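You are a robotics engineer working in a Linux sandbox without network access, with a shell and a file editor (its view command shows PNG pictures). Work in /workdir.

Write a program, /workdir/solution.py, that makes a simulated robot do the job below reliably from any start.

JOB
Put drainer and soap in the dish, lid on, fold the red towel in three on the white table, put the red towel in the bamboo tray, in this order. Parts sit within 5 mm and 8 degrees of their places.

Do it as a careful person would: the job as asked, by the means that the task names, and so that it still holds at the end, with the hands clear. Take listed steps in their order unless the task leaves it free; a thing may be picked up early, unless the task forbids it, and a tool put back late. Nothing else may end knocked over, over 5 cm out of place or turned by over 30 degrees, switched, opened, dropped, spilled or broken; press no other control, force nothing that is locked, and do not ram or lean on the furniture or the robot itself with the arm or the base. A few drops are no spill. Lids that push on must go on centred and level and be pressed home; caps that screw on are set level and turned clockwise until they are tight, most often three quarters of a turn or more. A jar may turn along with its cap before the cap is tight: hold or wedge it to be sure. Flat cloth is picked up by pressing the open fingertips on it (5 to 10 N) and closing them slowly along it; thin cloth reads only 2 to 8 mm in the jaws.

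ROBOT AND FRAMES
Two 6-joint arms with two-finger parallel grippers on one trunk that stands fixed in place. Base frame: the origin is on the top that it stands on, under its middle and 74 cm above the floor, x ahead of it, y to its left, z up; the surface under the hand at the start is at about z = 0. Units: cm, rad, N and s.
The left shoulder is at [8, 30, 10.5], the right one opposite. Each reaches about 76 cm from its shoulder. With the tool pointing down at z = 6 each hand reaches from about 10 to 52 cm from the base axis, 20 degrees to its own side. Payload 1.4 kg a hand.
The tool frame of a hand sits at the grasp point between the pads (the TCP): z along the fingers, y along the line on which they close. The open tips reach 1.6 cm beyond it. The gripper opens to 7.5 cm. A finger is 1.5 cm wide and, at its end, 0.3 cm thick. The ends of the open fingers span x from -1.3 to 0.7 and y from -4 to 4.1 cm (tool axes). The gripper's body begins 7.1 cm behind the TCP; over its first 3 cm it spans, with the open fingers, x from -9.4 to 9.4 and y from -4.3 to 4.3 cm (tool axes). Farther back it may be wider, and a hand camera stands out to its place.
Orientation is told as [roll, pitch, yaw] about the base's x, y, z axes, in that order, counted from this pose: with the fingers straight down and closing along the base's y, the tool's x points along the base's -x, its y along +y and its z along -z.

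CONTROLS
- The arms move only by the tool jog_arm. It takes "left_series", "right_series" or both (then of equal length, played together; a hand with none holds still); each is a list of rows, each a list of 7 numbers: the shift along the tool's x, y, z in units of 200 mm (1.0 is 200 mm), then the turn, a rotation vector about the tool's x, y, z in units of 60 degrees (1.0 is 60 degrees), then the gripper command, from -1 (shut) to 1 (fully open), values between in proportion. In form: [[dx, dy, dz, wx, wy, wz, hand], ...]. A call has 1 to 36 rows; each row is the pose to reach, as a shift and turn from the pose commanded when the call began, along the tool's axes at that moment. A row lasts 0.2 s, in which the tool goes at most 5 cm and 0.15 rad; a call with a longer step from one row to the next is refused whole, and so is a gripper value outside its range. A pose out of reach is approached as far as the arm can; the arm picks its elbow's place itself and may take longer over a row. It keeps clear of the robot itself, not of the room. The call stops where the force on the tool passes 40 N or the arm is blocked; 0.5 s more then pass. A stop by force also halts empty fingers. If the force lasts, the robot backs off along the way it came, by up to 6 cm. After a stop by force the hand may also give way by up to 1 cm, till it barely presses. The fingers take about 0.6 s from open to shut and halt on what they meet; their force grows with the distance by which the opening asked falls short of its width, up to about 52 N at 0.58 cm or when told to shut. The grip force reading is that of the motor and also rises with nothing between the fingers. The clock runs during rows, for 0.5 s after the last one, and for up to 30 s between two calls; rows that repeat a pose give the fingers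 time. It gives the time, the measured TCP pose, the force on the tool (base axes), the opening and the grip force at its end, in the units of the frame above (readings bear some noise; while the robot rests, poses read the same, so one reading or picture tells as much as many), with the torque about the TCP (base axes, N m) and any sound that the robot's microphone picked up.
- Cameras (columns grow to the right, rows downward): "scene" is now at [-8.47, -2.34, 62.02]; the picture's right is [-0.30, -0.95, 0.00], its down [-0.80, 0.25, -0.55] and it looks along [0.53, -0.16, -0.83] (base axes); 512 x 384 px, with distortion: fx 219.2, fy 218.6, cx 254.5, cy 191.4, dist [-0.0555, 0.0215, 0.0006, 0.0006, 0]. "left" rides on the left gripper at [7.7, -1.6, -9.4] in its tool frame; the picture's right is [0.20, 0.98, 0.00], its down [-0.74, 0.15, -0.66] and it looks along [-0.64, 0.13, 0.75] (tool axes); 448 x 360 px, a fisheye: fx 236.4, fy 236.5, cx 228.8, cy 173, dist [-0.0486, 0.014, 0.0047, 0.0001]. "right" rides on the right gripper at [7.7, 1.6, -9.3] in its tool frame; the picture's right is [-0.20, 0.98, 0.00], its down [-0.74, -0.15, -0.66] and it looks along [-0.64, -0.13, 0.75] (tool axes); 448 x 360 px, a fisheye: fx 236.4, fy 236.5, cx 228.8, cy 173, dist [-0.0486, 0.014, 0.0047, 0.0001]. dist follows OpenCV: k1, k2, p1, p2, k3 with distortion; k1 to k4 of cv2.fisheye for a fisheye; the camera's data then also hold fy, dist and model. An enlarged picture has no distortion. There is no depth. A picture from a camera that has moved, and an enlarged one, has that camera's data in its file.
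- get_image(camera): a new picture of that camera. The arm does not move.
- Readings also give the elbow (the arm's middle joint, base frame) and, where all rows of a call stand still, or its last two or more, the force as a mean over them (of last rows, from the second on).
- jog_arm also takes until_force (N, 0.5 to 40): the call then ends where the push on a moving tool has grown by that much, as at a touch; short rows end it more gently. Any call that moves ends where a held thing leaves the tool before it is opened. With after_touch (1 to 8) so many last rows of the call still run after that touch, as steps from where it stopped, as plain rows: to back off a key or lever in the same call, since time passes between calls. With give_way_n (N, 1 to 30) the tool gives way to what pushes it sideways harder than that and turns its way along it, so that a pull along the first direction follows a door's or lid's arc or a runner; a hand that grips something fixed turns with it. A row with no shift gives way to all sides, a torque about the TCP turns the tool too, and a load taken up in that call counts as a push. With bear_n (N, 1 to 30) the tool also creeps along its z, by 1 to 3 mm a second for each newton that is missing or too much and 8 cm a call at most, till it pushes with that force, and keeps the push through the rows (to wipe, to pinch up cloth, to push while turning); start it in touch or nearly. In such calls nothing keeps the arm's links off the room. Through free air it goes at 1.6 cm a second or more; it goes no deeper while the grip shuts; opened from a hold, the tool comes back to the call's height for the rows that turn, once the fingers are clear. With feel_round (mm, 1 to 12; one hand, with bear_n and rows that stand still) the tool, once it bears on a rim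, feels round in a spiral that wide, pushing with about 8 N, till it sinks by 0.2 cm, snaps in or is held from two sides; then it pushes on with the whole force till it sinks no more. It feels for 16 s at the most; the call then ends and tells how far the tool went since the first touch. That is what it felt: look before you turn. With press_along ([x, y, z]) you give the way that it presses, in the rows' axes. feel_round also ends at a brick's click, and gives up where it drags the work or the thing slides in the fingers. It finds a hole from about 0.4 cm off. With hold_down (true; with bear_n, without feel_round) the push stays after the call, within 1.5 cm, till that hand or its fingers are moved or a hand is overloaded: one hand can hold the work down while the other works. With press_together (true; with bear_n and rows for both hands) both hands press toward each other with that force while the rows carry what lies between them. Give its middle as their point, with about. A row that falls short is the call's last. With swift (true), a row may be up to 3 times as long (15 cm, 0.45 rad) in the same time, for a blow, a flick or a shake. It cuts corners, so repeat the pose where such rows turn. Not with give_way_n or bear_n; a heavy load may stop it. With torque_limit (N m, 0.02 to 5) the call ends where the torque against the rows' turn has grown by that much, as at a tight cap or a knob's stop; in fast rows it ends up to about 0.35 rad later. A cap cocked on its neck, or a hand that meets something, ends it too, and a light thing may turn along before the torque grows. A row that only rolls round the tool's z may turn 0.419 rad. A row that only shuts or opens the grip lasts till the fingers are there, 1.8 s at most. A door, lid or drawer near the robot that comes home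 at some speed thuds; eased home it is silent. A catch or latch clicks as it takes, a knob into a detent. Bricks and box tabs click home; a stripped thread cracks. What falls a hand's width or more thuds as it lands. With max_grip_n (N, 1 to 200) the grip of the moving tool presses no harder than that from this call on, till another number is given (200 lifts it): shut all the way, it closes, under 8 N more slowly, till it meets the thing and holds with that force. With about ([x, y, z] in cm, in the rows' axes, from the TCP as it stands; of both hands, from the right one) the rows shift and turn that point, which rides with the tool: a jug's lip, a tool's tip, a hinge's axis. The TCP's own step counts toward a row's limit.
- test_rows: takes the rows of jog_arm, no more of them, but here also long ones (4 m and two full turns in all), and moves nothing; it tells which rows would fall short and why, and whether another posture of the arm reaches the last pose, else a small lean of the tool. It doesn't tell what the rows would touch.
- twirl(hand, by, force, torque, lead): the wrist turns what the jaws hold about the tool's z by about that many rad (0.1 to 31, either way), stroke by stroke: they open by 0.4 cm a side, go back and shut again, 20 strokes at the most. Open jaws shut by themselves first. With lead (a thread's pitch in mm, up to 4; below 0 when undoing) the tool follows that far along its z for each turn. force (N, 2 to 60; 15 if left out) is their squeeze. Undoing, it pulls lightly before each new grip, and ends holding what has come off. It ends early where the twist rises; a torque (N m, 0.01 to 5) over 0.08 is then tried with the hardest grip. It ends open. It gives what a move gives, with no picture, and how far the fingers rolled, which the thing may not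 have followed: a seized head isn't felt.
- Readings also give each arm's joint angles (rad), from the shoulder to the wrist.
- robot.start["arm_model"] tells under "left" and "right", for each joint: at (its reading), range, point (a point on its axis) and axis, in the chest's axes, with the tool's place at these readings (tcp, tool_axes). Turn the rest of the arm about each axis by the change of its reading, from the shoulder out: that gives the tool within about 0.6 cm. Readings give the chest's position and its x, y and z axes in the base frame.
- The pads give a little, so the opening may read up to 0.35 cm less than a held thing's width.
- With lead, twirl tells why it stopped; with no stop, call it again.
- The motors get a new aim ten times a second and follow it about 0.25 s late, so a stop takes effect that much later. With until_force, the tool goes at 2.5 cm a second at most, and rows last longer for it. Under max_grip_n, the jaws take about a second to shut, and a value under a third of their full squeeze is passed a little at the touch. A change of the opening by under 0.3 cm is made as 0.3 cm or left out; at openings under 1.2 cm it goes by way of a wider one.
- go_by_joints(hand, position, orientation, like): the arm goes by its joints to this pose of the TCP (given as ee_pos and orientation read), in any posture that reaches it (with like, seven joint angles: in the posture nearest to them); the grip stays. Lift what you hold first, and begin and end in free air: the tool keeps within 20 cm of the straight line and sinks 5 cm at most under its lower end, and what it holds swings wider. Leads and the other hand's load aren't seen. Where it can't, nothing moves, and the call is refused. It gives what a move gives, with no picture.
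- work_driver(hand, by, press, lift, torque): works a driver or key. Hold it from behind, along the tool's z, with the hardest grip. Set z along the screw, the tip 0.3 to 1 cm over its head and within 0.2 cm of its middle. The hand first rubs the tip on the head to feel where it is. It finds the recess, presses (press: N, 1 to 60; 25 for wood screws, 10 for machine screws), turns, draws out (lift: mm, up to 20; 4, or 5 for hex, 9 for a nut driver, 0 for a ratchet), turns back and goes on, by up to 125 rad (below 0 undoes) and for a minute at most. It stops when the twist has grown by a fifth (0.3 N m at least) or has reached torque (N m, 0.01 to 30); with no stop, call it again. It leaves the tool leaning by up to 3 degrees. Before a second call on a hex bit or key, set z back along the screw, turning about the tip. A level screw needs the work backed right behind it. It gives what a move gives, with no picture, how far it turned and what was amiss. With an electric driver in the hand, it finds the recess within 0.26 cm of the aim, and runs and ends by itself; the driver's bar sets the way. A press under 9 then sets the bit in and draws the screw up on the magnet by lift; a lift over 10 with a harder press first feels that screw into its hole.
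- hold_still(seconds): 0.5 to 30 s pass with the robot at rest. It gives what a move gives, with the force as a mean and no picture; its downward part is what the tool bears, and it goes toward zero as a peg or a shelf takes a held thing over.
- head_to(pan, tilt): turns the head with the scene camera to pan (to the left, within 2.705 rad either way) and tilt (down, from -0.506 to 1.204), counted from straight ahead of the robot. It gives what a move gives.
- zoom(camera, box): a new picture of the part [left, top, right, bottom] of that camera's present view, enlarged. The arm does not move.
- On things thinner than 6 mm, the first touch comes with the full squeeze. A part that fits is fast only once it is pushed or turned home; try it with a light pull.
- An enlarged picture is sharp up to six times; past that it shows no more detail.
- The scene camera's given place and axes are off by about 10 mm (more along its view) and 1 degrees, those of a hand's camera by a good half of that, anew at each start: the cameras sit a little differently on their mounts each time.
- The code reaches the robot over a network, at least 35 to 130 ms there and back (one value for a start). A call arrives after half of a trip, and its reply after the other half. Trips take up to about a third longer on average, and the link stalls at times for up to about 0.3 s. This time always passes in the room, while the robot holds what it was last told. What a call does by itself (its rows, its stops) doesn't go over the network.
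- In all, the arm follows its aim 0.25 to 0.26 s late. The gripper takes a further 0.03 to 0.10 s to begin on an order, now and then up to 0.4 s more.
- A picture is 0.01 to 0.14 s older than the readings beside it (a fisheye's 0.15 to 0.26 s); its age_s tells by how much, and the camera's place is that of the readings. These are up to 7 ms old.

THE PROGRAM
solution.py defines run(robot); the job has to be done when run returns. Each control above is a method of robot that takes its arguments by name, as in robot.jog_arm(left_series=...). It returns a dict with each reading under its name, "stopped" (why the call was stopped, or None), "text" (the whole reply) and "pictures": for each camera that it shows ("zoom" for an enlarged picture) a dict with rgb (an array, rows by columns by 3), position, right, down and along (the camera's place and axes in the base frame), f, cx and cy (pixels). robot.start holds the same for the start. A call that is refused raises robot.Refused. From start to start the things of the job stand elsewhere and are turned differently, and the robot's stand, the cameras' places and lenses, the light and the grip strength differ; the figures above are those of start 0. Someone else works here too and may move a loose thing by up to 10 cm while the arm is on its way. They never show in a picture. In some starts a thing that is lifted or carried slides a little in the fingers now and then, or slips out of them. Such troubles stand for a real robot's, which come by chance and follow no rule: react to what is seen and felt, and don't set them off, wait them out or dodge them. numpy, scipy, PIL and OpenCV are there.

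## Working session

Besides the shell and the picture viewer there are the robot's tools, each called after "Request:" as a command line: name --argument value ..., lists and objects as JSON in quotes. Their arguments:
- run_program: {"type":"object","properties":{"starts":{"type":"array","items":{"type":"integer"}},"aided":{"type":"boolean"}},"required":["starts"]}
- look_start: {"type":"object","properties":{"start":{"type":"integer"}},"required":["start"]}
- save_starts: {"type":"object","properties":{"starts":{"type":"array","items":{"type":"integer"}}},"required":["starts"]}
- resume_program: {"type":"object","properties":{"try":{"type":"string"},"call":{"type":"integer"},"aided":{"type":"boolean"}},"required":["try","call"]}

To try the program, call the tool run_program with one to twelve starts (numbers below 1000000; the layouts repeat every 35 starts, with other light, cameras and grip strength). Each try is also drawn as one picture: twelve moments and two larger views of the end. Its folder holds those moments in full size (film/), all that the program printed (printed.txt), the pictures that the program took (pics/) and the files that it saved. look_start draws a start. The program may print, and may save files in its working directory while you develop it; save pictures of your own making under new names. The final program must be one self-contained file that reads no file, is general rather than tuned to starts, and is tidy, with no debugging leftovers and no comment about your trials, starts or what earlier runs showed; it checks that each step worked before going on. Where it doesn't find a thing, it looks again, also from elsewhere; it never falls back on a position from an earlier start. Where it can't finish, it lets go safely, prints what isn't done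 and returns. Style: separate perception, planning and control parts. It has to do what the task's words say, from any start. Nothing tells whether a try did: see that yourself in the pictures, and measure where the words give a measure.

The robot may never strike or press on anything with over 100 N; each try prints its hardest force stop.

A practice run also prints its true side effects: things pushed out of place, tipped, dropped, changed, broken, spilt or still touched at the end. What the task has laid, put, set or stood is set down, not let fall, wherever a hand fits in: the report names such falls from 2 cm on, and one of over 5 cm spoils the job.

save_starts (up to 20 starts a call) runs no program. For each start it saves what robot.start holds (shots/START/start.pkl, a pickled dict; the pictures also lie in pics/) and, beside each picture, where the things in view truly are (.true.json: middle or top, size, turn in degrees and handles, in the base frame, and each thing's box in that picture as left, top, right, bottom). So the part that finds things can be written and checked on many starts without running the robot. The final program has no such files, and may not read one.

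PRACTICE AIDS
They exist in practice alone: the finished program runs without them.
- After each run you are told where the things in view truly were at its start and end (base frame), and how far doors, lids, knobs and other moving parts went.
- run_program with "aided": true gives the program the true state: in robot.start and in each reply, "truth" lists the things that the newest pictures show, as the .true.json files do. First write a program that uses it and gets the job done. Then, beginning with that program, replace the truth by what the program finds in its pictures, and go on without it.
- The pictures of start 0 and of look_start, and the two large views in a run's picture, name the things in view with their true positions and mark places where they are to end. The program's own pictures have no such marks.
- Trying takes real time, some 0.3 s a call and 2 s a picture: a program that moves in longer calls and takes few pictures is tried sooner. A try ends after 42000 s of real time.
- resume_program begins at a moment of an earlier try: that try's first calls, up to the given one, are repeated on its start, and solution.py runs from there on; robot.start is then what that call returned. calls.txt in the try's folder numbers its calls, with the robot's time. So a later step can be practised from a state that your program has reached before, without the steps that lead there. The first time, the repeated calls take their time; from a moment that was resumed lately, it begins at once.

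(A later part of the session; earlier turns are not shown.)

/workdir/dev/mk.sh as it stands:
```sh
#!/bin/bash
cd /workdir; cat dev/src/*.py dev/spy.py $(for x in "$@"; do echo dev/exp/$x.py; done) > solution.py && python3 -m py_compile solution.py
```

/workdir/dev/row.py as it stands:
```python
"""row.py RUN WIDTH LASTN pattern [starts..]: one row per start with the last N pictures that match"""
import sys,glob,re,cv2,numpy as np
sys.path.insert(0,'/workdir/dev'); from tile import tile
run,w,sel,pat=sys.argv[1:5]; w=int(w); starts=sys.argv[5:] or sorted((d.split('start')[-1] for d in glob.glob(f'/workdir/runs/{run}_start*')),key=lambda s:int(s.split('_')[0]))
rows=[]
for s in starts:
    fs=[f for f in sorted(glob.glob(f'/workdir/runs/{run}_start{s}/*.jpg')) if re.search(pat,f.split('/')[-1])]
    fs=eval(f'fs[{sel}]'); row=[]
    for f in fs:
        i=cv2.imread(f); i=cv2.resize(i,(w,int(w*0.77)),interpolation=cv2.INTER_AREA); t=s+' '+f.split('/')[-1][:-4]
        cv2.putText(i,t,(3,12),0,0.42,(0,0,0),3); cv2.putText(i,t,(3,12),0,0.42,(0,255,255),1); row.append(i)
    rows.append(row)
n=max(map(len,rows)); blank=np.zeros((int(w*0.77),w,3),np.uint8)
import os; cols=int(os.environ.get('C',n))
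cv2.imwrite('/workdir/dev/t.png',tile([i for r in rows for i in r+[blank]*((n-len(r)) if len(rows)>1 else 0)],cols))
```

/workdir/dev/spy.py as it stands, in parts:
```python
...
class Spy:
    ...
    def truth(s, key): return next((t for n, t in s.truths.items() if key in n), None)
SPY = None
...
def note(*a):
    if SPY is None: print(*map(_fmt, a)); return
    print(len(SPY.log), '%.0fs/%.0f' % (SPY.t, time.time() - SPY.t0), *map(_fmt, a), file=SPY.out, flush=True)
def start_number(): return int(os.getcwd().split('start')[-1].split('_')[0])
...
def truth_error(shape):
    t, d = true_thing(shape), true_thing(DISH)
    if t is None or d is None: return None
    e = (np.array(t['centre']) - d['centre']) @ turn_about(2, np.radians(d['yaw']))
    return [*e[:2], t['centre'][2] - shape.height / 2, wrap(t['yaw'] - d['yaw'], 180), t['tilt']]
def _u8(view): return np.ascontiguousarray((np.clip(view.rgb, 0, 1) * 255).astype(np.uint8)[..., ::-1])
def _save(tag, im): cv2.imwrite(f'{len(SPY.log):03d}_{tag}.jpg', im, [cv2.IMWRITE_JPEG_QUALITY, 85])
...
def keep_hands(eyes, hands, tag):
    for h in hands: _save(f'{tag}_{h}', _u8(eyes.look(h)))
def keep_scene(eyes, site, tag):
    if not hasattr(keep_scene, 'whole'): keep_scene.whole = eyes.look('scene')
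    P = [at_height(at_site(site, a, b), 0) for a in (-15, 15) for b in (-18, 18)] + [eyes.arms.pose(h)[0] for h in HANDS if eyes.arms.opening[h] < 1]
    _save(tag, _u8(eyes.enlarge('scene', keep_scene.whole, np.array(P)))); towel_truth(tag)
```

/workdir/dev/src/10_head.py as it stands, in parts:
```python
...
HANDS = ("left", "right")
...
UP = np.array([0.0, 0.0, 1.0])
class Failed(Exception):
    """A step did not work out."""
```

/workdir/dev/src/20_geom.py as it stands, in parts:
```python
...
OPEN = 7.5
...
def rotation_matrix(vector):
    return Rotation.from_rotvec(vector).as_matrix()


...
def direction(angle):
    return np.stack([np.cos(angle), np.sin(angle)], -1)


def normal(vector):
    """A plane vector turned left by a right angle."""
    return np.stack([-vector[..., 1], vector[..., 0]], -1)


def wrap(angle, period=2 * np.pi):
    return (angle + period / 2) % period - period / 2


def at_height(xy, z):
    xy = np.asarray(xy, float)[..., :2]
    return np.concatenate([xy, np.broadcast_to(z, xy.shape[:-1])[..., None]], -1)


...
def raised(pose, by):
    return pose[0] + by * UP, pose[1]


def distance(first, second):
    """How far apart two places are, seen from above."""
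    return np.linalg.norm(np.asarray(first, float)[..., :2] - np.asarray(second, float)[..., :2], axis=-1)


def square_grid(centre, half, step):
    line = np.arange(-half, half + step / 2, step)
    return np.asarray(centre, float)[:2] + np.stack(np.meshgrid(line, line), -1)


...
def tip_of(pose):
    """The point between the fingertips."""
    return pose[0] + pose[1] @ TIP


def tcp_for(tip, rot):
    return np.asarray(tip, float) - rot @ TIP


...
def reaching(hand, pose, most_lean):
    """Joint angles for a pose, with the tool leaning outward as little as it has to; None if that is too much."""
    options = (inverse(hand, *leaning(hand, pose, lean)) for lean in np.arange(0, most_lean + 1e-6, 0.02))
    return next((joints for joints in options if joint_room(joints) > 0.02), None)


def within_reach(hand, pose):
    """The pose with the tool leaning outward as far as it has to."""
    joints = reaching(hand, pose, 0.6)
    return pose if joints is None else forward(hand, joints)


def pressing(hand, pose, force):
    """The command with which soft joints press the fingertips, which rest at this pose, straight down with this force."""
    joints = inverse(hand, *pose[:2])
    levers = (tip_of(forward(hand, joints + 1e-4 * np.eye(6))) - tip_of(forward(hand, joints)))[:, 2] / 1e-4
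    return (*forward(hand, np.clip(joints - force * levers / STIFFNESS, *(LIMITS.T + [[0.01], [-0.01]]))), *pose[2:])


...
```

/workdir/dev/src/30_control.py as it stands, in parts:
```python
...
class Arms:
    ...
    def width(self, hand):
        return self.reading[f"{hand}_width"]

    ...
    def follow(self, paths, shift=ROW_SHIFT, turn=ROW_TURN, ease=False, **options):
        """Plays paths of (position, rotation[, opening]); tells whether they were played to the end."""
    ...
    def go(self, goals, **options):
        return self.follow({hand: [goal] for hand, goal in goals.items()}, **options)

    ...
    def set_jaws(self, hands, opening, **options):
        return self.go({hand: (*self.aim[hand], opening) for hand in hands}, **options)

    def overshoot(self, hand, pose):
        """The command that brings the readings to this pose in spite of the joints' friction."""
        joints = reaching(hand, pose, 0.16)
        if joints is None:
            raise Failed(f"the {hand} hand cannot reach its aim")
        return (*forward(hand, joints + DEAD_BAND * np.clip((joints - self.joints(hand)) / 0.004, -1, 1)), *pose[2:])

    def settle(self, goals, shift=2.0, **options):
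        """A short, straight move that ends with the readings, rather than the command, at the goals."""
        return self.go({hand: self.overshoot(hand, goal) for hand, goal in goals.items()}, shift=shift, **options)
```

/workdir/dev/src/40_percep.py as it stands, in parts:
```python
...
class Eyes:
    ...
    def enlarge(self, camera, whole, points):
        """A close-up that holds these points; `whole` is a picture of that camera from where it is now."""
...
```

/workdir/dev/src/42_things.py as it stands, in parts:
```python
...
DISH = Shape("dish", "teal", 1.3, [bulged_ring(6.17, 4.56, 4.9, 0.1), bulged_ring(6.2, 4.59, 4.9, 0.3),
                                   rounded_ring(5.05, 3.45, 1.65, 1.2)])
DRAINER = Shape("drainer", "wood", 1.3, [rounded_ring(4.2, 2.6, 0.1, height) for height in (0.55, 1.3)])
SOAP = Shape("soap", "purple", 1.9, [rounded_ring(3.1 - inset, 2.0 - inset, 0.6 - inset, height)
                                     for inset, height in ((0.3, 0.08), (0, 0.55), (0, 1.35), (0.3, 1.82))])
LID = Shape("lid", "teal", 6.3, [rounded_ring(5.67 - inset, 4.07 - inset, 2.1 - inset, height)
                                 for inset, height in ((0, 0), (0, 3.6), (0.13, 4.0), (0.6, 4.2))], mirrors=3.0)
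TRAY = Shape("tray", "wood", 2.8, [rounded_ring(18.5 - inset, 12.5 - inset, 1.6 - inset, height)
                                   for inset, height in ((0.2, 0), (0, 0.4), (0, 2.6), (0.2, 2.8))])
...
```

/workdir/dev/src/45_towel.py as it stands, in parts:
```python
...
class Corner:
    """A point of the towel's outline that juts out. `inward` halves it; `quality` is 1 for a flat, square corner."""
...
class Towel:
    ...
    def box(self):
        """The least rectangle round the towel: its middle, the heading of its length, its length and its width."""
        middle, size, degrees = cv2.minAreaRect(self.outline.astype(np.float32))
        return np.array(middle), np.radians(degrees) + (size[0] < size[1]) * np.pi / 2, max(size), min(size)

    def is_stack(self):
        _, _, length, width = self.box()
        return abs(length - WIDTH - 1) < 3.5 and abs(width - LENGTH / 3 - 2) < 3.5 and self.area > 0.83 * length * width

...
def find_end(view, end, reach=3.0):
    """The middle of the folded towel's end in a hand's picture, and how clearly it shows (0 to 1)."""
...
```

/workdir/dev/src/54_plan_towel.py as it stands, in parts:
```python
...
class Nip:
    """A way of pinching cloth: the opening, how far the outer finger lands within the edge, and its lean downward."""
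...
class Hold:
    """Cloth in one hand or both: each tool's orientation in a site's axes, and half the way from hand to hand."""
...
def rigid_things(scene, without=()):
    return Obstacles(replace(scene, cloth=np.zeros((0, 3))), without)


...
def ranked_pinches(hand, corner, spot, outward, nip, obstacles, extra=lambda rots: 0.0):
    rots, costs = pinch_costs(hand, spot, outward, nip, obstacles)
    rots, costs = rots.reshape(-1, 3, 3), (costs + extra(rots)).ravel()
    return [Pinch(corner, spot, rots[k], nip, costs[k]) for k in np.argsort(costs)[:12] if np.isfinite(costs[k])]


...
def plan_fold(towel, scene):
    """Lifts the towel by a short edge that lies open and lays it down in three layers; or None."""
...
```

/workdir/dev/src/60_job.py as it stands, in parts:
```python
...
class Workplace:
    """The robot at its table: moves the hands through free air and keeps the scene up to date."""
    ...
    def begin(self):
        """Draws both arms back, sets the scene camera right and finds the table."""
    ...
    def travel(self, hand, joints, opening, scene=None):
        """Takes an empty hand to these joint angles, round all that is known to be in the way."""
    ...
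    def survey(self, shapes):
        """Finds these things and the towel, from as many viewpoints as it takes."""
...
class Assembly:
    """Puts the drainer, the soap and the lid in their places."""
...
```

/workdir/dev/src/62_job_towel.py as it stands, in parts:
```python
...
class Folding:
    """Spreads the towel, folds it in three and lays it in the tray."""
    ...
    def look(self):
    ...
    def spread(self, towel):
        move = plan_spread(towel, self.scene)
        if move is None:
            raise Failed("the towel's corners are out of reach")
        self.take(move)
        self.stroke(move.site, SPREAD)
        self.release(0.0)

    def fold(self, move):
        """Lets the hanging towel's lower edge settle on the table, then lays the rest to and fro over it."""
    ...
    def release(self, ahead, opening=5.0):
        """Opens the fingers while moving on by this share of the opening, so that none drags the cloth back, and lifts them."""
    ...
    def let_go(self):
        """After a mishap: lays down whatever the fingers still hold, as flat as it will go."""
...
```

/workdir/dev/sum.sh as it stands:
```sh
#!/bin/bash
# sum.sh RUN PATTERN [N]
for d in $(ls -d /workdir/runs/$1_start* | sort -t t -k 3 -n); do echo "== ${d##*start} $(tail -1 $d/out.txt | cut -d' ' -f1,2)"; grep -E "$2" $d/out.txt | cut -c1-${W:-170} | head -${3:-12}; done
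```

```bash
cd /workdir
cat > dev/exp/c4.py <<'EOF'
def to_stack(robot, parts=True):
    place = Workplace(robot); place.begin(); place.survey((TRAY, DISH, LID, SOAP, DRAINER))
    if parts:
        Assembly(place).run(); note('PARTS', [truth_error(s) for s in Assembly.ORDER])
    F = Folding(place); folded = False
    for _ in range(6):
        towel = F.look()
        if folded and towel.is_stack(): return F, towel
        try:
            move, folded = plan_fold(towel, F.scene), False
            if move: F.fold(move); folded = True
            else: F.spread(towel)
        except Failed as reason:
            note('failed', reason); F.let_go()
    raise Failed('no stack')
def close_up(F, point, tag, size=7):
    if not hasattr(keep_scene, 'whole'): keep_scene.whole = F.eyes.look('scene')
    _save(tag, _u8(F.eyes.enlarge('scene', keep_scene.whole, point + at_height(square_grid((0, 0), size, size), 0))))
def true_corners(F):
    F.eyes.look('scene'); return np.array(SPY.truth('towel')['own_corners'])
EOF
cat > dev/exp/e11.py <<'EOF'
VAR = dict(A=(0.22, 7.0, 2.2, None, 6, 0), B=(0.40, 6.0, 3.0, None, 3, 0), C=(0.70, 5.0, 3.5, None, 3, -1),
           D=(0.40, 6.0, 2.5, 0.15, 8, 0), E=(0.22, 7.0, 0, None, 2, 2.5), F=(0.30, 7.5, 3.0, None, 3, 1.5))
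def scoop(F, hand, end, name):
    lean, w, slide, lean2, press, shift = VAR[name]; arms = F.arms; yaw = end.inward + np.pi; out = at_height(direction(yaw), 0.0)
    nip = Nip(w, -1.2, lean)
    ps = ranked_pinches(hand, end, end.tip - 1.5 * out[:2], yaw, nip, rigid_things(F.scene))
    if not ps: note('RES', name, hand, 'unreachable'); return end
    rot = ps[0].rot; s = np.sign(rot[:, 1] @ out)
    def pose(outer, rot=rot, w=w): return tcp_for(outer - s * w / 2 * rot[:, 1], rot), rot
    def outer_now(): p = arms.pose(hand); return tip_of(p) + s * arms.width(hand) / 2 * p[1][:, 1]
    F.place.travel(hand, reaching(hand, pose(at_height(end.tip, 6.0) + 1.2 * out), 0.5), OPEN)
    arms.settle({hand: (*pose(at_height(end.tip, 2.3) + 1.2 * out), w)})
    tip, score = find_end(F.eyes.look(hand), end); note('aimed', hand, tip - end.tip, score); end = replace(end, tip=tip)
    land = at_height(tip, 0.0) + 1.2 * out
    above = arms.overshoot(hand, pose(land + 1.2 * UP)); touching = raised(above, -1.2)
    arms.follow({hand: [above, above, touching, pressing(hand, touching, 4.0)]}, shift=1.0, max_grip_n=200)
    got = outer_now(); note('touch', got - land, arms.reading[hand + '_wrist_force'], np.arcsin(-s * arms.pose(hand)[1][2, 1]))
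    goal = at_height(land - slide * out, got[2])
    if slide:
        arms.settle({hand: pose(goal)}, shift=0.8)
        note('slid', outer_now() - goal, arms.reading[hand + '_wrist_force'], np.arcsin(-s * arms.pose(hand)[1][2, 1]))
    aim = arms.aim[hand] if slide else pose(goal)
    if lean2 is not None:
        rot2 = rotation_matrix((lean2 - lean) * at_height(normal(out), 0.0)) @ rot
        arms.settle({hand: pose(goal, rot2)}); aim = arms.aim[hand]
    aim = pressing(hand, aim, press); arms.go({hand: aim})
    close_up(F, land - 2 * out, f'{name}_a'); keep_hands(F.eyes, [hand], f'{name}_b')
    if shift:
        by = s * w / 2 * aim[1][:, 1] if shift < 0 else -shift * out
        arms.follow({hand: [(aim[0] + by * k, aim[1], 0.0) for k in (0.45, 0.85, 1, 1, 1)]})
    else: arms.set_jaws([hand], 0.0)
    here = tip_of(arms.pose(hand)); note('shut', (here - at_height(tip, 0)) @ out, here[2], arms.width(hand)); here = at_height(here, 0.0)
    arms.follow({hand: [within_reach(hand, (tcp_for(here + z * UP - a * out, rot), rot)) for a, z in ((0, 1.5), (0.5, 5), (3, 13))]}, shift=3.0)
    c = true_corners(F); near = np.argsort(distance(c, tip))[:2]; near = sorted(near, key=lambda k: F.c0[k, 2])
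    close_up(F, here + 6 * UP, f'{name}_c', 10); width = arms.width(hand)
    arms.follow({hand: [within_reach(hand, (tcp_for(at_height(tip, z) - a * out, rot), rot)) for a, z in ((3.5, 6), (2.5, 2.5 + 2.5 * np.sin(lean)))]}, shift=3.0)
    F.hold, F.yaw = Hold({hand: None}, 0, None, None), yaw; F.release(0.5, 5.0)
    d = true_corners(F); far = [3 - k for k in near] if abs(near[0] - near[1]) == 2 else [k ^ 1 for k in near]
    note('RES', name, hand, 'w', width, 'z', c[near, 2], 'stagger', (F.c0[near[0]] - F.c0[near[1]]) @ out, '->', (d[near[0]] - d[near[1]]) @ out, 'len', distance(F.c0[near], F.c0[far]), '->', distance(d[near], d[far]))
    F.c0 = np.c_[d[:, :2], F.c0[:, 2]]
    return end
@guarded
def run(robot):
    F, towel = to_stack(robot); middle, yaw, length, _ = towel.box(); F.c0 = true_corners(F)
    low = [0, 1] if F.c0[:2, 2].sum() < F.c0[2:, 2].sum() else [2, 3]; F.c0[:, 2] = 1; F.c0[low, 2] = 0
    yaw = wrap(yaw - np.pi / 2, np.pi) + np.pi / 2
    names = np.roll(list(VAR), start_number() // 35)
    for k, name in enumerate(names):
        hand = HANDS[k % 2]; y = yaw + np.pi * (k % 2); m = F.c0[:, :2].mean(0)
        reach = ((F.c0[:, :2] - middle) @ direction(y)).max()
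        try: scoop(F, hand, Corner(middle + reach * direction(y), y + np.pi), str(name))
        except Failed as e: note('failed', name, e)
    F.look(); note('DONE')
EOF
dev/mk.sh c4 e11
```

```text
(no output)
```

Request:
run_program --starts '[5,43,82,122,159,195,21,58,94,130,167,204]' --aided true

```text
start 5: the program ran to its end; ended at 236 s after 237 calls; force stops 0; side effects: none; picture: runs/022_start5/film.png
truly, at the start (base frame, cm): teal soap dish middle [21.1, -16.4, 0.7], turned 158.0 degrees; slatted soap drainer middle [41.8, -44.5, 0.7], turned -177.0 degrees; purple soap bar middle [36.4, -21.0, 1.0], turned -88.0 degrees; teal china lid middle [50.3, -22.2, 3.2], turned 103.0 degrees; red towel middle [35.7, 5.6, 2.0], its own corners [[49.5, 8.9, 0.4], [34.1, 12.3, 0.3], [28.0, 11.3, 3.3], [37.4, -7.2, 0.3]], 26% lying open; white table top [30.7, 6.9, 0.0], turned 77.0 degrees; bamboo tray inside top [40.4, 37.5, 0.6], turned 59.0 degrees; bamboo tray middle [40.4, 37.5, 1.4], turned 59.0 degrees
truly, at the end (base frame, cm): teal soap dish middle [21.1, -16.1, 0.7], turned 158.0 degrees; teal china lid middle [21.3, -16.2, 3.7], turned 158.0 degrees; red towel middle [24.0, -0.3, 1.1], its own corners [[22.9, -5.3, 1.4], [29.2, 14.6, 0.4], [43.7, 1.0, 0.3], [39.3, -5.5, 1.6]], 45% lying open; white table top [30.7, 6.9, 0.0], turned 77.0 degrees; bamboo tray inside top [40.4, 37.5, 0.6], turned 59.0 degrees; bamboo tray middle [40.4, 37.5, 1.4], turned 59.0 degrees

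start 43: the program ran to its end; ended at 294 s after 273 calls; force stops 0; side effects: none; picture: runs/022_start43/film.png
truly, at the start (base frame, cm): teal soap dish middle [40.0, -35.6, 0.7], turned -63.0 degrees; slatted soap drainer middle [49.4, -17.3, 0.7], turned -95.0 degrees; purple soap bar middle [54.0, 3.2, 1.0], turned 107.0 degrees; teal china lid middle [19.5, -17.6, 3.2], turned 128.0 degrees; red towel middle [39.3, -0.1, 1.9], its own corners [[50.4, 9.5, 0.9], [34.7, 5.7, 0.3], [20.3, -6.9, 0.3], [48.5, -10.8, 0.3]], 33% lying open; white table top [29.0, 10.5, 0.0], turned 88.0 degrees; bamboo tray inside top [37.2, 37.8, 0.6], turned 90.0 degrees; bamboo tray middle [37.2, 37.8, 1.4], turned 90.0 degrees
truly, at the end (base frame, cm): teal soap dish middle [40.4, -35.3, 0.7], turned -64.0 degrees; teal china lid middle [40.7, -35.4, 3.7], turned 116.0 degrees; red towel middle [37.5, 0.5, 0.8], its own corners [[44.8, -13.8, 1.5], [44.6, 15.7, 0.9], [28.4, 14.4, 0.3], [29.0, -14.2, 0.3]], 35% lying open; white table top [29.0, 10.5, 0.0], turned 88.0 degrees; bamboo tray inside top [37.2, 37.8, 0.6], turned 90.0 degrees; bamboo tray middle [37.2, 37.8, 1.4], turned 90.0 degrees

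start 82: the program ran to its end; ended at 288 s after 261 calls; force stops 0; side effects: none; picture: runs/022_start82/film.png
truly, at the start (base frame, cm): teal soap dish middle [31.3, -19.4, 0.7], turned 164.0 degrees; slatted soap drainer middle [41.5, -44.3, 0.7], turned -56.0 degrees; purple soap bar middle [49.3, -25.2, 1.0], turned 137.0 degrees; teal china lid middle [27.2, -34.6, 3.2], turned 0.0 degrees; red towel middle [31.6, 5.6, 2.0], its own corners [[43.5, 12.9, 0.3], [28.8, 12.0, 0.4], [11.4, 3.5, 0.8], [36.9, -6.1, 0.3]], 30% lying open; white table top [25.0, 4.0, 0.0], turned 78.0 degrees; bamboo tray inside top [41.5, 42.9, 0.6], turned 66.0 degrees; bamboo tray middle [41.5, 42.9, 1.4], turned 66.0 degrees
truly, at the end (base frame, cm): teal soap dish middle [31.4, -19.4, 0.7], turned 164.0 degrees; teal china lid middle [31.5, -19.6, 3.7], turned -16.0 degrees; red towel middle [39.1, 1.3, 0.9], its own corners [[49.9, -9.4, 1.8], [42.3, 18.1, 0.6], [28.8, 13.3, 0.3], [34.1, -15.2, 0.6]], 35% lying open; white table top [25.0, 4.0, 0.0], turned 78.0 degrees; bamboo tray inside top [41.5, 42.9, 0.6], turned 66.0 degrees

start 122: the program ran to its end; ended at 330 s after 298 calls; force stops 0; side effects: none; picture: runs/022_start122/film.png
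truly, at the start (base frame, cm): teal soap dish middle [44.0, -26.3, 0.7], turned 109.0 degrees; slatted soap drainer middle [39.0, -44.6, 0.7], turned -94.0 degrees; purple soap bar middle [55.0, -30.2, 1.0], turned -86.0 degrees; teal china lid middle [18.9, -24.1, 3.2], turned 73.0 degrees; red towel middle [35.1, 3.8, 1.9], its own corners [[47.3, 11.3, 0.3], [31.4, 10.0, 0.3], [24.4, 6.3, 3.0], [42.2, -7.6, 0.3]], 27% lying open; white table top [31.4, 3.9, 0.0], turned 76.0 degrees; bamboo tray inside top [48.7, 39.8, 0.6], turned 66.0 degrees; bamboo tray middle [48.7, 39.8, 1.4], turned 66.0 degrees
truly, at the end (base frame, cm): teal soap dish middle [44.0, -26.3, 0.7], turned 109.0 degrees; teal china lid middle [44.0, -26.3, 3.7], turned 109.0 degrees; red towel middle [38.4, 3.1, 0.9], its own corners [[34.3, -12.6, 0.3], [26.8, 15.7, 0.8], [44.8, 18.4, 0.5], [49.4, -10.5, 0.3]], 37% lying open; white table top [31.4, 3.9, 0.0], turned 76.0 degrees; bamboo tray inside top [48.7, 39.8, 0.6], turned 66.0 degrees

start 159: the program ran to its end; ended at 366 s after 284 calls; force stops 0; side effects: none; picture: runs/022_start159/film.png
truly, at the start (base frame, cm): teal soap dish middle [51.2, -31.8, 0.7], turned -11.0 degrees; slatted soap drainer middle [56.8, -16.9, 0.7], turned -13.0 degrees; purple soap bar middle [47.9, -8.7, 1.0], turned 28.0 degrees; teal china lid middle [23.1, -9.0, 3.2], turned 31.0 degrees; red towel middle [32.6, 6.8, 2.0], its own corners [[42.2, 16.8, 0.3], [27.6, 11.5, 0.3], [21.4, 7.6, 3.1], [41.1, -3.2, 0.3]], 27% lying open; white table top [29.0, 11.7, 0.0], turned 92.0 degrees; bamboo tray inside top [29.4, 52.0, 0.6], turned 85.0 degrees; bamboo tray middle [29.4, 52.0, 1.4], turned 85.0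 degrees; succulent middle [3.3, -50.3, 5.3], turned 92.0 degrees
truly, at the end (base frame, cm): teal soap dish middle [51.3, -31.5, 0.7], turned -12.0 degrees; teal china lid middle [51.4, -31.6, 3.7], turned -13.0 degrees; red towel middle [19.3, -0.3, 2.1], its own corners [[15.0, 11.2, 0.8], [13.5, 11.7, 2.2], [16.9, -15.6, 0.6], [22.3, -11.9, 3.3]], 23% lying open; white table top [29.0, 11.7, 0.0], turned 92.0 degrees; bamboo tray inside top [29.4, 52.0, 0.6], turned 85.0 degrees; succulent middle [3.3, -50.3, 5.3], turned 92.0 degrees

start 195: the program ran to its end; ended at 221 s after 111 calls; force stops 0; side effects: none; picture: runs/022_start195/film.png
truly, at the start (base frame, cm): teal soap dish middle [32.2, -30.3, 0.7], turned 65.0 degrees; slatted soap drainer middle [31.1, -15.0, 0.7], turned 143.0 degrees; purple soap bar middle [48.9, -24.0, 1.0], turned -141.0 degrees; teal china lid middle [14.5, -16.6, 3.2], turned 128.0 degrees; red towel middle [40.0, 8.0, 2.0], its own corners [[49.0, 19.9, 1.8], [35.3, 14.0, 0.3], [21.0, 0.7, 0.3], [49.7, -1.9, 0.5]], 33% lying open; white table top [25.4, 9.1, 0.0], turned 78.0 degrees; bamboo tray inside top [45.1, 45.5, 0.6], turned 69.0 degrees; bamboo tray middle [45.1, 45.5, 1.4], turned 69.0 degrees
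truly, at the end (base frame, cm): teal soap dish middle [32.2, -30.3, 0.7], turned 65.0 degrees; slatted soap drainer middle [31.7, -21.2, 0.9], turned -179.0 degrees; purple soap bar middle [48.9, -24.0, 1.0], turned -141.0 degrees; teal china lid middle [14.5, -16.6, 3.2], turned 128.0 degrees; red towel middle [40.0, 8.0, 2.0], its own corners [[49.0, 19.9, 1.8], [35.3, 14.0, 0.3], [21.0, 0.7, 0.3], [49.7, -1.9, 0.5]], 33% lying open; white table top [25.4, 9.1, 0.0], turned 78.0 degrees; bamboo tray inside top [45.1, 45.5, 0.6], turned 69.0 degrees

start 21: the program ran to its end; ended at 306 s after 245 calls; force stops 0; side effects: none; picture: runs/022_start21/film.png
truly, at the start (base frame, cm): teal soap dish middle [19.3, -46.3, 0.7], turned 12.0 degrees; slatted soap drainer middle [49.5, -34.2, 0.7], turned 48.0 degrees; purple soap bar middle [45.0, -21.5, 1.0], turned 3.0 degrees; teal china lid middle [25.6, -28.6, 3.2], turned 146.0 degrees; red towel middle [37.4, -4.5, 2.0], its own corners [[43.8, 8.5, 0.8], [31.1, -1.1, 0.3], [27.8, -8.1, 3.0], [49.1, -10.4, 0.3]], 27% lying open; white table top [26.8, -3.4, 0.0], turned 90.0 degrees; bamboo tray inside top [39.8, 30.3, 0.6], turned 105.0 degrees; bamboo tray middle [39.8, 30.3, 1.4], turned 105.0 degrees
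truly, at the end (base frame, cm): teal soap dish middle [19.4, -46.3, 0.7], turned 12.0 degrees; teal china lid middle [19.5, -46.4, 3.7], turned -168.0 degrees; red towel middle [19.4, -5.2, 1.8], its own corners [[22.5, -20.9, 1.2], [23.9, -19.6, 0.3], [23.6, 8.0, 0.3], [20.8, 12.1, 2.4]], 28% lying open; white table top [26.8, -3.4, 0.0], turned 90.0 degrees; bamboo tray inside top [39.8, 30.3, 0.6], turned 105.0 degrees; bamboo tray middle [39.8, 30.3, 1.4], turned 105.0 degrees

start 58: the program ran to its end; ended at 342 s after 407 calls; force stops 0; side effects: none; picture: runs/022_start58/film.png
truly, at the start (base frame, cm): teal soap dish middle [36.0, -46.4, 0.7], turned -13.0 degrees; slatted soap drainer middle [46.2, -26.5, 0.7], turned 51.0 degrees; purple soap bar middle [25.2, -23.8, 1.0], turned 13.0 degrees; teal china lid middle [18.4, -41.6, 3.2], turned 88.0 degrees; red towel middle [29.5, -4.9, 2.0], its own corners [[42.0, 2.5, 0.9], [26.1, 1.1, 0.3], [10.3, -6.3, 2.5], [37.0, -16.3, 0.3]], 29% lying open; white table top [23.5, -1.0, 0.0], turned 84.0 degrees; bamboo tray inside top [39.5, 37.2, 0.6], turned 102.0 degrees; bamboo tray middle [39.5, 37.2, 1.4], turned 102.0 degrees; succulent middle [-10.9, -58.7, 5.3], turned 84.0 degrees
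truly, at the end (base frame, cm): teal soap dish middle [35.5, -48.3, 0.7], turned -13.0 degrees; slatted soap drainer middle [35.5, -48.2, 1.3], turned -13.0 degrees; purple soap bar middle [25.2, -23.8, 1.0], turned 13.0 degrees; teal china lid middle [18.4, -41.6, 3.2], turned 88.0 degrees; red towel middle [29.5, -4.9, 2.0], its own corners [[42.0, 2.5, 0.9], [26.1, 1.1, 0.3], [10.3, -6.3, 2.5], [37.0, -16.3, 0.3]], 29% lying open; white table top [23.5, -1.0, 0.0], turned 84.0 degrees; bamboo tray inside top [39.5, 37.2, 0.6], turned 102.0 degrees; bamboo tray middle [39.5, 37.2, 1.4], turned 102.0 degrees

start 94: the program ran to its end; ended at 303 s after 274 calls; force stops 0; side effects: none; picture: runs/022_start94/film.png
truly, at the start (base frame, cm): teal soap dish middle [39.0, -50.8, 0.7], turned -43.0 degrees; slatted soap drainer middle [19.6, -24.3, 0.7], turned 81.0 degrees; purple soap bar middle [51.4, -26.9, 1.0], turned 135.0 degrees; teal china lid middle [12.3, -48.5, 3.2], turned 62.0 degrees; red towel middle [34.0, -12.0, 1.9], its own corners [[45.4, -3.4, 0.3], [30.3, -5.8, 0.3], [14.8, -16.6, 3.2], [42.4, -23.3, 0.3]], 32% lying open; white table top [26.1, -8.2, 0.0], turned 77.0 degrees; bamboo tray inside top [44.7, 19.2, 0.6], turned 67.0 degrees; bamboo tray middle [44.7, 19.2, 1.4], turned 67.0 degrees; lint roller middle [9.1, 53.0, 2.6], turned 81.0 degrees
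truly, at the end (base frame, cm): teal soap dish middle [39.0, -50.8, 0.7], turned -43.0 degrees; teal china lid middle [39.1, -50.8, 3.7], turned 138.0 degrees; red towel middle [36.7, -17.9, 0.9], its own corners [[46.6, -31.6, 1.5], [41.7, -2.5, 1.6], [25.9, -4.6, 0.3], [31.3, -33.5, 0.7]], 35% lying open; white table top [26.1, -8.2, 0.0], turned 77.0 degrees; bamboo tray inside top [44.7, 19.2, 0.6], turned 67.0 degrees

start 130: the program ran to its end; ended at 303 s after 297 calls; force stops 1, the hardest at 40 N; side effects: none; picture: runs/022_start130/film.png
truly, at the start (base frame, cm): teal soap dish middle [40.1, -33.0, 0.7], turned -32.0 degrees; slatted soap drainer middle [50.9, -3.3, 0.7], turned -68.0 degrees; purple soap bar middle [40.4, -15.5, 1.0], turned -3.0 degrees; teal china lid middle [23.5, -23.4, 3.2], turned -118.0 degrees; red towel middle [36.5, 8.3, 1.9], its own corners [[47.4, 16.9, 0.3], [32.1, 13.7, 0.3], [26.8, 10.2, 3.6], [44.5, -2.5, 0.3]], 28% lying open; white table top [26.9, 9.5, 0.0], turned 84.0 degrees; bamboo tray inside top [39.4, 36.4, 0.6], turned 84.0 degrees; bamboo tray middle [39.4, 36.4, 1.4], turned 84.0 degrees
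truly, at the end (base frame, cm): teal soap dish middle [40.5, -32.5, 0.7], turned -31.0 degrees; teal china lid middle [40.7, -32.7, 3.7], turned 149.0 degrees; red towel middle [33.7, 5.0, 1.2], its own corners [[40.2, -9.3, 2.9], [39.6, 20.3, 1.1], [24.8, 16.7, 0.3], [33.7, -9.4, 0.3]], 31% lying open; white table top [26.9, 9.5, 0.0], turned 84.0 degrees; bamboo tray inside top [39.4, 36.4, 0.6], turned 84.0 degrees; bamboo tray middle [39.4, 36.4, 1.4], turned 84.0 degrees

start 167: the program ran to its end; ended at 364 s after 332 calls; force stops 0; side effects: none; picture: runs/022_start167/film.png
truly, at the start (base frame, cm): teal soap dish middle [37.1, -43.3, 0.7], turned 68.0 degrees; slatted soap drainer middle [53.7, -29.5, 0.7], turned -57.0 degrees; purple soap bar middle [50.9, -17.5, 1.0], turned 160.0 degrees; teal china lid middle [25.6, -24.8, 3.2], turned -76.0 degrees; red towel middle [37.8, 2.7, 2.0], its own corners [[46.5, 9.6, 3.8], [36.9, 10.8, 0.3], [18.3, 3.7, 0.3], [38.0, -9.8, 0.3]], 29% lying open; white table top [27.3, 1.2, 0.0], turned 83.0 degrees; bamboo tray inside top [41.6, 25.1, 0.6], turned 67.0 degrees; bamboo tray middle [41.6, 25.1, 1.4], turned 67.0 degrees
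truly, at the end (base frame, cm): teal soap dish middle [37.4, -43.3, 0.7], turned 68.0 degrees; teal china lid middle [37.5, -43.4, 3.7], turned -112.0 degrees; red towel middle [40.7, -11.9, 0.8], its own corners [[35.7, -27.5, 0.4], [28.4, 0.2, 0.3], [43.7, 4.4, 1.6], [51.8, -24.2, 1.0]], 36% lying open; white table top [27.3, 1.2, 0.0], turned 83.0 degrees; bamboo tray inside top [41.6, 25.1, 0.6], turned 67.0 degrees; bamboo tray middle [41.6, 25.1, 1.4], turned 67.0 degrees

start 204: the program ran to its end; ended at 351 s after 334 calls; force stops 1, the hardest at 40 N; side effects: none; picture: runs/022_start204/film.png
truly, at the start (base frame, cm): teal soap dish middle [38.8, -20.3, 0.7], turned 63.0 degrees; slatted soap drainer middle [46.5, -34.6, 0.7], turned -176.0 degrees; purple soap bar middle [50.8, -11.5, 1.0], turned 75.0 degrees; teal china lid middle [29.4, -39.2, 3.2], turned -87.0 degrees; red towel middle [39.7, 3.2, 2.0], its own corners [[52.5, 9.5, 0.9], [36.9, 9.7, 0.3], [29.9, 6.4, 3.1], [44.7, -8.2, 0.3]], 27% lying open; white table top [27.1, 3.9, 0.0], turned 80.0 degrees; bamboo tray inside top [40.3, 41.5, 0.6], turned 90.0 degrees; bamboo tray middle [40.3, 41.5, 1.4], turned 90.0 degrees
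truly, at the end (base frame, cm): teal soap dish middle [38.8, -20.3, 0.7], turned 63.0 degrees; teal china lid middle [38.9, -20.6, 3.7], turned -117.0 degrees; red towel middle [40.1, 8.6, 0.8], its own corners [[50.6, -3.8, 1.6], [44.3, 24.8, 0.6], [28.2, 20.2, 0.3], [35.5, -7.8, 0.3]], 36% lying open; white table top [27.1, 3.9, 0.0], turned 80.0 degrees; bamboo tray inside top [40.3, 41.5, 0.6], turned 90.0 degrees
```

```bash
cd /workdir; W=130 dev/sum.sh 022 "failed|Failed:|CRASH|!|Error" 7; for d in runs/022_start*; do grep RES $d/out.txt | sed "s/.*RES //; s/\$/ s${d##*start}/"; done | sort | sed 's/stagger/st/'
```

```text
== 5 
115 101s/242 failed the lid cannot be lined up
195 202s/568 ! jog_arm stopped in row 4 (left hand): the held thing left the tool; the commanded pose is now the measured one 
200 206s/590 ! jog_arm  [left hand out of reach, approached as far as the arm can: row 10 (row 10: the arm would meet the other ar
219 229s/696 failed the towel's corners are out of reach
225 229s/701 failed the towel's corners are out of reach
231 229s/707 failed the towel's corners are out of reach
237 229s/713 failed the towel's corners are out of reach
== 21 
105 99s/259 ! jog_arm stopped in row 6 (left hand): the held thing left the tool; the commanded pose is now the measured one 
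147 166s/545 ! jog_arm stopped in row 5 (right hand): the held thing left the tool; the commanded pose is now the measured one 
155 178s/600 ! jog_arm stopped in row 5 (right hand): the held thing left the tool; the commanded pose is now the measured one 
159 181s/614 ! jog_arm  [right hand out of reach, approached as far as the arm can: row 9 (row 9: the arm would meet the other arm
239 304s/1103 failed the towel's corners are out of reach
245 304s/1110 failed the towel's corners are out of reach
<run_path>.Failed: no stack
== 43 273 293s/978
== 58 
<run_path>.Failed: the soap is not in its place
== 82 261 286s/901
== 94 274 301s/952
== 122 298 329s/1085
== 130 297 302s/967
37 39s/96 failed the drainer is not where it should be
266 277s/877 ! jog_arm stopped in row 1 (left hand): the force on the tool passed its limit at 40 N (the readings are from after t
== 159 
157 183s/510 ! jog_arm stopped in row 4 (left hand): the held thing left the tool; the commanded pose is now the measured one 
162 186s/526 ! jog_arm  [left hand out of reach, approached as far as the arm can: row 5 (row 5: the arm would meet the other arm;
165 188s/535 ! jog_arm  [left hand out of reach, approached as far as the arm can: row 1 (row 1: the arm would meet the other arm;
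167 189s/544 ! jog_arm  [left hand out of reach, approached as far as the arm can: row 1 (row 1: the arm would meet the other arm;
169 190s/549 ! jog_arm  [left hand out of reach, approached as far as the arm can: row 1 (row 1: the arm would meet the other arm;
172 192s/560 ! jog_arm  [left hand out of reach, approached as far as the arm can: row 1 (row 1: the arm would meet the other arm;
173 192s/561 failed the fingers get no hold of the towel
== 167 332 363s/1180
== 195 
21 18s/40 ! jog_arm stopped in row 11 (right hand): the held thing left the tool; the commanded pose is now the measured one 
21 18s/40 failed carrying the drainer was cut short
33 27s/68 failed no hand can move the drainer
39 27s/101 failed no hand can move the drainer
45 27s/132 failed no hand can move the drainer
51 27s/165 failed no hand can move the drainer
57 27s/201 failed no hand can move the drainer
== 204 334 350s/1128
132 136s/379 ! jog_arm stopped in row 3 (right hand): the force on the tool passed its limit at 40 N (the readings are from after 
155 152s/455 failed the fingers get no hold of the towel
192 196s/588 failed the fingers get no hold of the towel
A left w 0.90 z [12.5,13.1] st 0.86 -> 1.75 len [29.45,29.32] -> [29.26,28.61] s94
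A left w 0.92 z [10.6,13.7] st -2.35 -> -1.42 len [29.36,28.84] -> [29.42,29.03] s82
A left w 1.12 z [10.0,13.9] st -0.28 -> -0.79 len [29.28,29.66] -> [28.84,29.63] s167
A right w 0.93 z [7.5,15.3] st 0.84 -> -0.45 len [27.43,29.31] -> [27.68,29.4] s130
A right w 1.07 z [10.9,15.6] st 0.26 -> -0.04 len [29.12,29.41] -> [29.01,29.51] s43
A right w 1.08 z [11.3,15.1] st 0.67 -> 1.08 len [29.03,29.67] -> [28.94,29.29] s204
A right w 1.09 z [10.5,13.3] st -1.06 -> -1.02 len [29.28,29.1] -> [28.91,29.22] s122
B left w 0.36 z [0.3,10.1] st -2.19 -> -3.31 len [27.68,29.4] -> [27.42,29.73] s130
B left w 0.85 z [9.2,14.1] st 0.72 -> 1.25 len [28.91,29.22] -> [29.22,28.97] s122
B left w 1.07 z [11.6,13.6] st -0.44 -> -0.45 len [29.01,29.51] -> [29.01,29.71] s43
B left w 1.30 z [7.7,12.7] st 0.69 -> 0.18 len [29.43,28.79] -> [29.25,29.38] s204
B right w 0.99 z [9.9,15.7] st 1.66 -> 1.64 len [29.42,29.03] -> [29.09,29.08] s82
B right w 1.01 z [12.2,13.6] st -1.08 -> -1.02 len [29.26,28.61] -> [29.44,29.03] s94
B right w 1.08 z [11.5,12.1] st 0.07 -> 0.20 len [28.84,29.63] -> [28.65,29.72] s167
C left w 0.71 z [9.3,11.2] st -1.73 -> -2.05 len [29.09,29.08] -> [29.54,28.92] s82
C left w 0.78 z [8.5,11.7] st 1.43 -> 1.06 len [29.44,29.03] -> [29.31,29.58] s94
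C left w 1.08 z [5.7,14.5] st 0.50 -> -1.83 len [29.42,28.69] -> [27.7,29.14] s167
C right w 0.54 z [9.8,12.9] st -0.30 -> -0.45 len [29.25,29.38] -> [29.16,29.57] s204
C right w 0.63 z [1.2,11.7] st -0.15 -> -0.12 len [27.42,29.73] -> [27.58,29.61] s130
C right w 0.73 z [7.0,13.8] st -0.25 -> -1.01 len [29.01,29.71] -> [28.65,29.6] s43
C right w 0.88 z [8.6,10.6] st -0.98 -> -0.85 len [29.22,28.97] -> [29.28,29.26] s122
D left w 0.99 z [9.4,13.5] st 1.24 -> 0.98 len [29.42,28.6] -> [29.19,29.09] s122
D left w 1.09 z [11.6,13.5] st -0.03 -> -0.25 len [28.65,29.6] -> [28.91,29.71] s43
D left w 1.11 z [11.0,14.7] st -1.11 -> -3.21 len [28.65,28.78] -> [27.67,29.32] s130
D left w 1.33 z [9.4,12.4] st 0.08 -> 0.07 len [29.16,29.57] -> [29.18,28.79] s204
D right w 1.01 z [10.2,14.6] st 2.66 -> 2.13 len [29.54,28.92] -> [28.99,28.53] s82
D right w 1.01 z [10.7,13.0] st -0.18 -> -0.17 len [27.7,29.14] -> [28.53,29.68] s167
D right w 1.10 z [12.1,14.0] st -1.32 -> -1.12 len [29.31,29.58] -> [29.4,29.51] s94
E left w 0.41 z [0.3,10.7] st 2.12 -> 0.90 len [29.66,28.43] -> [29.26,29.35] s94
E left w 0.46 z [0.3,16.4] st -0.66 -> -2.69 len [29.67,28.75] -> [29.32,28.97] s82
E left w 1.08 z [10.4,14.3] st -1.10 -> -0.23 len [28.53,29.68] -> [28.71,29.54] s167
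E right w 0.58 z [0.5,12.9] st -0.88 -> -1.39 len [29.19,29.09] -> [29.18,29.14] s122
E right w 0.75 z [9.5,13.4] st 0.60 -> 0.43 len [27.67,29.32] -> [27.54,28.86] s130
E right w 1.08 z [8.2,14.1] st 0.39 -> 0.67 len [29.18,28.79] -> [29.03,29.67] s204
E right w 1.20 z [9.7,14.6] st -0.56 -> -0.34 len [28.91,29.71] -> [28.61,29.5] s43
F left unreachable s204
F left w 1.07 z [12.3,14.7] st 0.21 -> -0.55 len [29.41,29.05] -> [29.12,29.41] s43
F left w 1.08 z [11.1,13.3] st -2.20 -> -3.30 len [27.54,28.86] -> [27.43,29.31] s130
F left w 1.16 z [9.4,15.4] st 1.43 -> 1.25 len [29.18,29.14] -> [29.28,29.1] s122
F right w 0.96 z [12.1,14.4] st -0.98 -> -0.75 len [29.26,29.35] -> [29.45,29.32] s94
F right w 0.97 z [9.9,15.9] st 3.07 -> 2.85 len [29.32,28.97] -> [29.36,28.84] s82
F right w 1.12 z [12.9,13.6] st -0.54 -> -0.09 len [28.71,29.54] -> [29.28,29.66] s167
```

```bash
cd /workdir
W=230 dev/sum.sh 022 "failed|Failed:|!| towel |lower edge|aimed|lifted|site|pinch|pressed" 40 | awk '/^== /{p=($2==5||$2==204)} p' | head -60; C=7 python3 dev/row.py 022 230 :14 "towel|leg|pressed|lifted" 5 204
```

```text
== 5 
115 101s/242 failed the lid cannot be lined up
157 142s/351 towel [[35.67,4.49],2.79,28.81,20.38] 379.59 0 False
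157 142s/351 spread site [44.0,2.0,-0.17] 0.34
157 142s/354 pinch left [25.75,9.85] 0.00 0.00
158 150s/362 pinch right [36.48,-3.26] 0.00 0.00
161 154s/369 aimed left [-0.8,0.4] 0.86
162 154s/371 aimed right [-0.2,-0.2] 0.94
163 156s/382 pressed {left:[[0.12,-0.13,0.84],[0.10,0.30,13.90]],right:[[0.11,-0.05,0.44],[-4.40,-2.90,8.40]]}
167 160s/408 lifted {left:0.41,right:0.38}
185 181s/500 towel [[30.22,1.83],2.84,32.75,28.87] 709.97 0 False
185 181s/501 spread site [44.0,2.0,-0.17] 0.34
185 181s/503 pinch left [45.1,4.61] 0.20 0.18
186 188s/510 pinch right [34.3,-9.29] 0.00 0.00
189 192s/516 aimed left [-0.2,-0.3] 0.83
190 192s/517 aimed right [-1.5,0.1] 0.79
191 194s/524 pressed {left:[[-0.23,-0.1,0.5],[-1.50,-0.10,14.70]],right:[[0.18,0.06,0.58],[4.00,1.50,12.70]]}
195 202s/568 ! jog_arm stopped in row 4 (left hand): the held thing left the tool; the commanded pose is now the measured one 
195 202s/568 lifted {left:0.00,right:0.61}
199 203s/577 aimed left [-1.0,-2.7] 0.88
200 206s/590 ! jog_arm  [left hand out of reach, approached as far as the arm can: row 10 (row 10: the arm would meet the other arm; short by 0.7 cm and 0.017 rad)]
200 206s/590 pressed {left:[[0.09,-0.2,0.53],[4.50,-2.00,12.50]]}
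203 209s/610 lifted {left:0.41}
219 229s/695 towel [[26.88,2.02],2.73,32.20,24.99] 612.78 0 False
219 229s/695 spread site [44.0,2.0,-0.17] 0.37
219 229s/696 failed the towel's corners are out of reach
225 229s/700 towel [[26.88,2.02],2.73,32.20,24.99] 612.78 0 False
225 229s/701 spread site [44.0,2.0,-0.17] 0.36
225 229s/701 failed the towel's corners are out of reach
231 229s/706 towel [[26.88,2.02],2.73,32.20,24.99] 612.91 0 False
231 229s/707 spread site [44.0,2.0,-0.17] 0.34
231 229s/707 failed the towel's corners are out of reach
237 229s/712 towel [[26.88,2.02],2.73,32.20,24.99] 612.91 0 False
237 229s/713 spread site [44.0,2.0,-0.17] 0.36
237 229s/713 failed the towel's corners are out of reach
    F, towel = to_stack(robot); middle, yaw, length, _ = towel.box(); F.c0 = true_corners(F)
<run_path>.Failed: no stack
== 204 334 350s/1128
98 79s/181 towel [[40.02,2.22],3.05,28.79,19.49] 382.72 0 False
98 79s/181 spread site [44.0,6.0,0.17] 0.25
98 79s/184 pinch left [29.12,4.39] 0.00 0.00
99 87s/195 pinch right [43.21,-4.33] 0.10 0.07
102 91s/202 aimed left [-1.9,1.3] 0.93
103 91s/203 aimed right [0.1,-0.5] 0.89
104 93s/213 pressed {left:[[0.17,-0.0,0.65],[2.40,-0.90,13.50]],right:[[-0.32,-0.08,0.32],[-1.70,0.10,7.60]]}
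108 100s/264 lifted {left:0.54,right:0.83}
126 122s/358 towel [[31.51,-0.88],0.06,33.67,30.85] 895.50 2 False
126 122s/358 fold site [30.0,4.0,0.17] 0.29
126 122s/361 pinch left [45.63,12.74] 0.13 0.07
127 130s/369 pinch right [47.24,-13.12] 0.09 0.00
130 135s/375 aimed left [-0.2,0.5] 0.95
131 135s/376 aimed right [-0.6,-0.6] 0.90
132 136s/379 ! jog_arm stopped in row 3 (right hand): the force on the tool passed its limit at 40 N (the readings are from after the 
132 136s/379 pressed {left:[[-0.17,0.08,1.41],[-7.90,4.50,-2.90]],right:[[0.03,0.24,1.58],[-1.20,0.40,-1.20]]}
136 139s/390 lifted {left:0.00,right:0.00}
140 140s/396 aimed left [0.1,0.1] 0.95
141 140s/396 aimed right [0.1,-0.2] 0.88
142 143s/405 pressed {left:[[0.08,-0.2,0.01],[4.20,-2.20,11.20]],right:[[0.37,0.38,1.35],[-1.30,1.80,10.80]]}
146 146s/422 lifted {left:0.40,right:0.00}
150 147s/429 aimed right [0.1,0.4] 0.92
```

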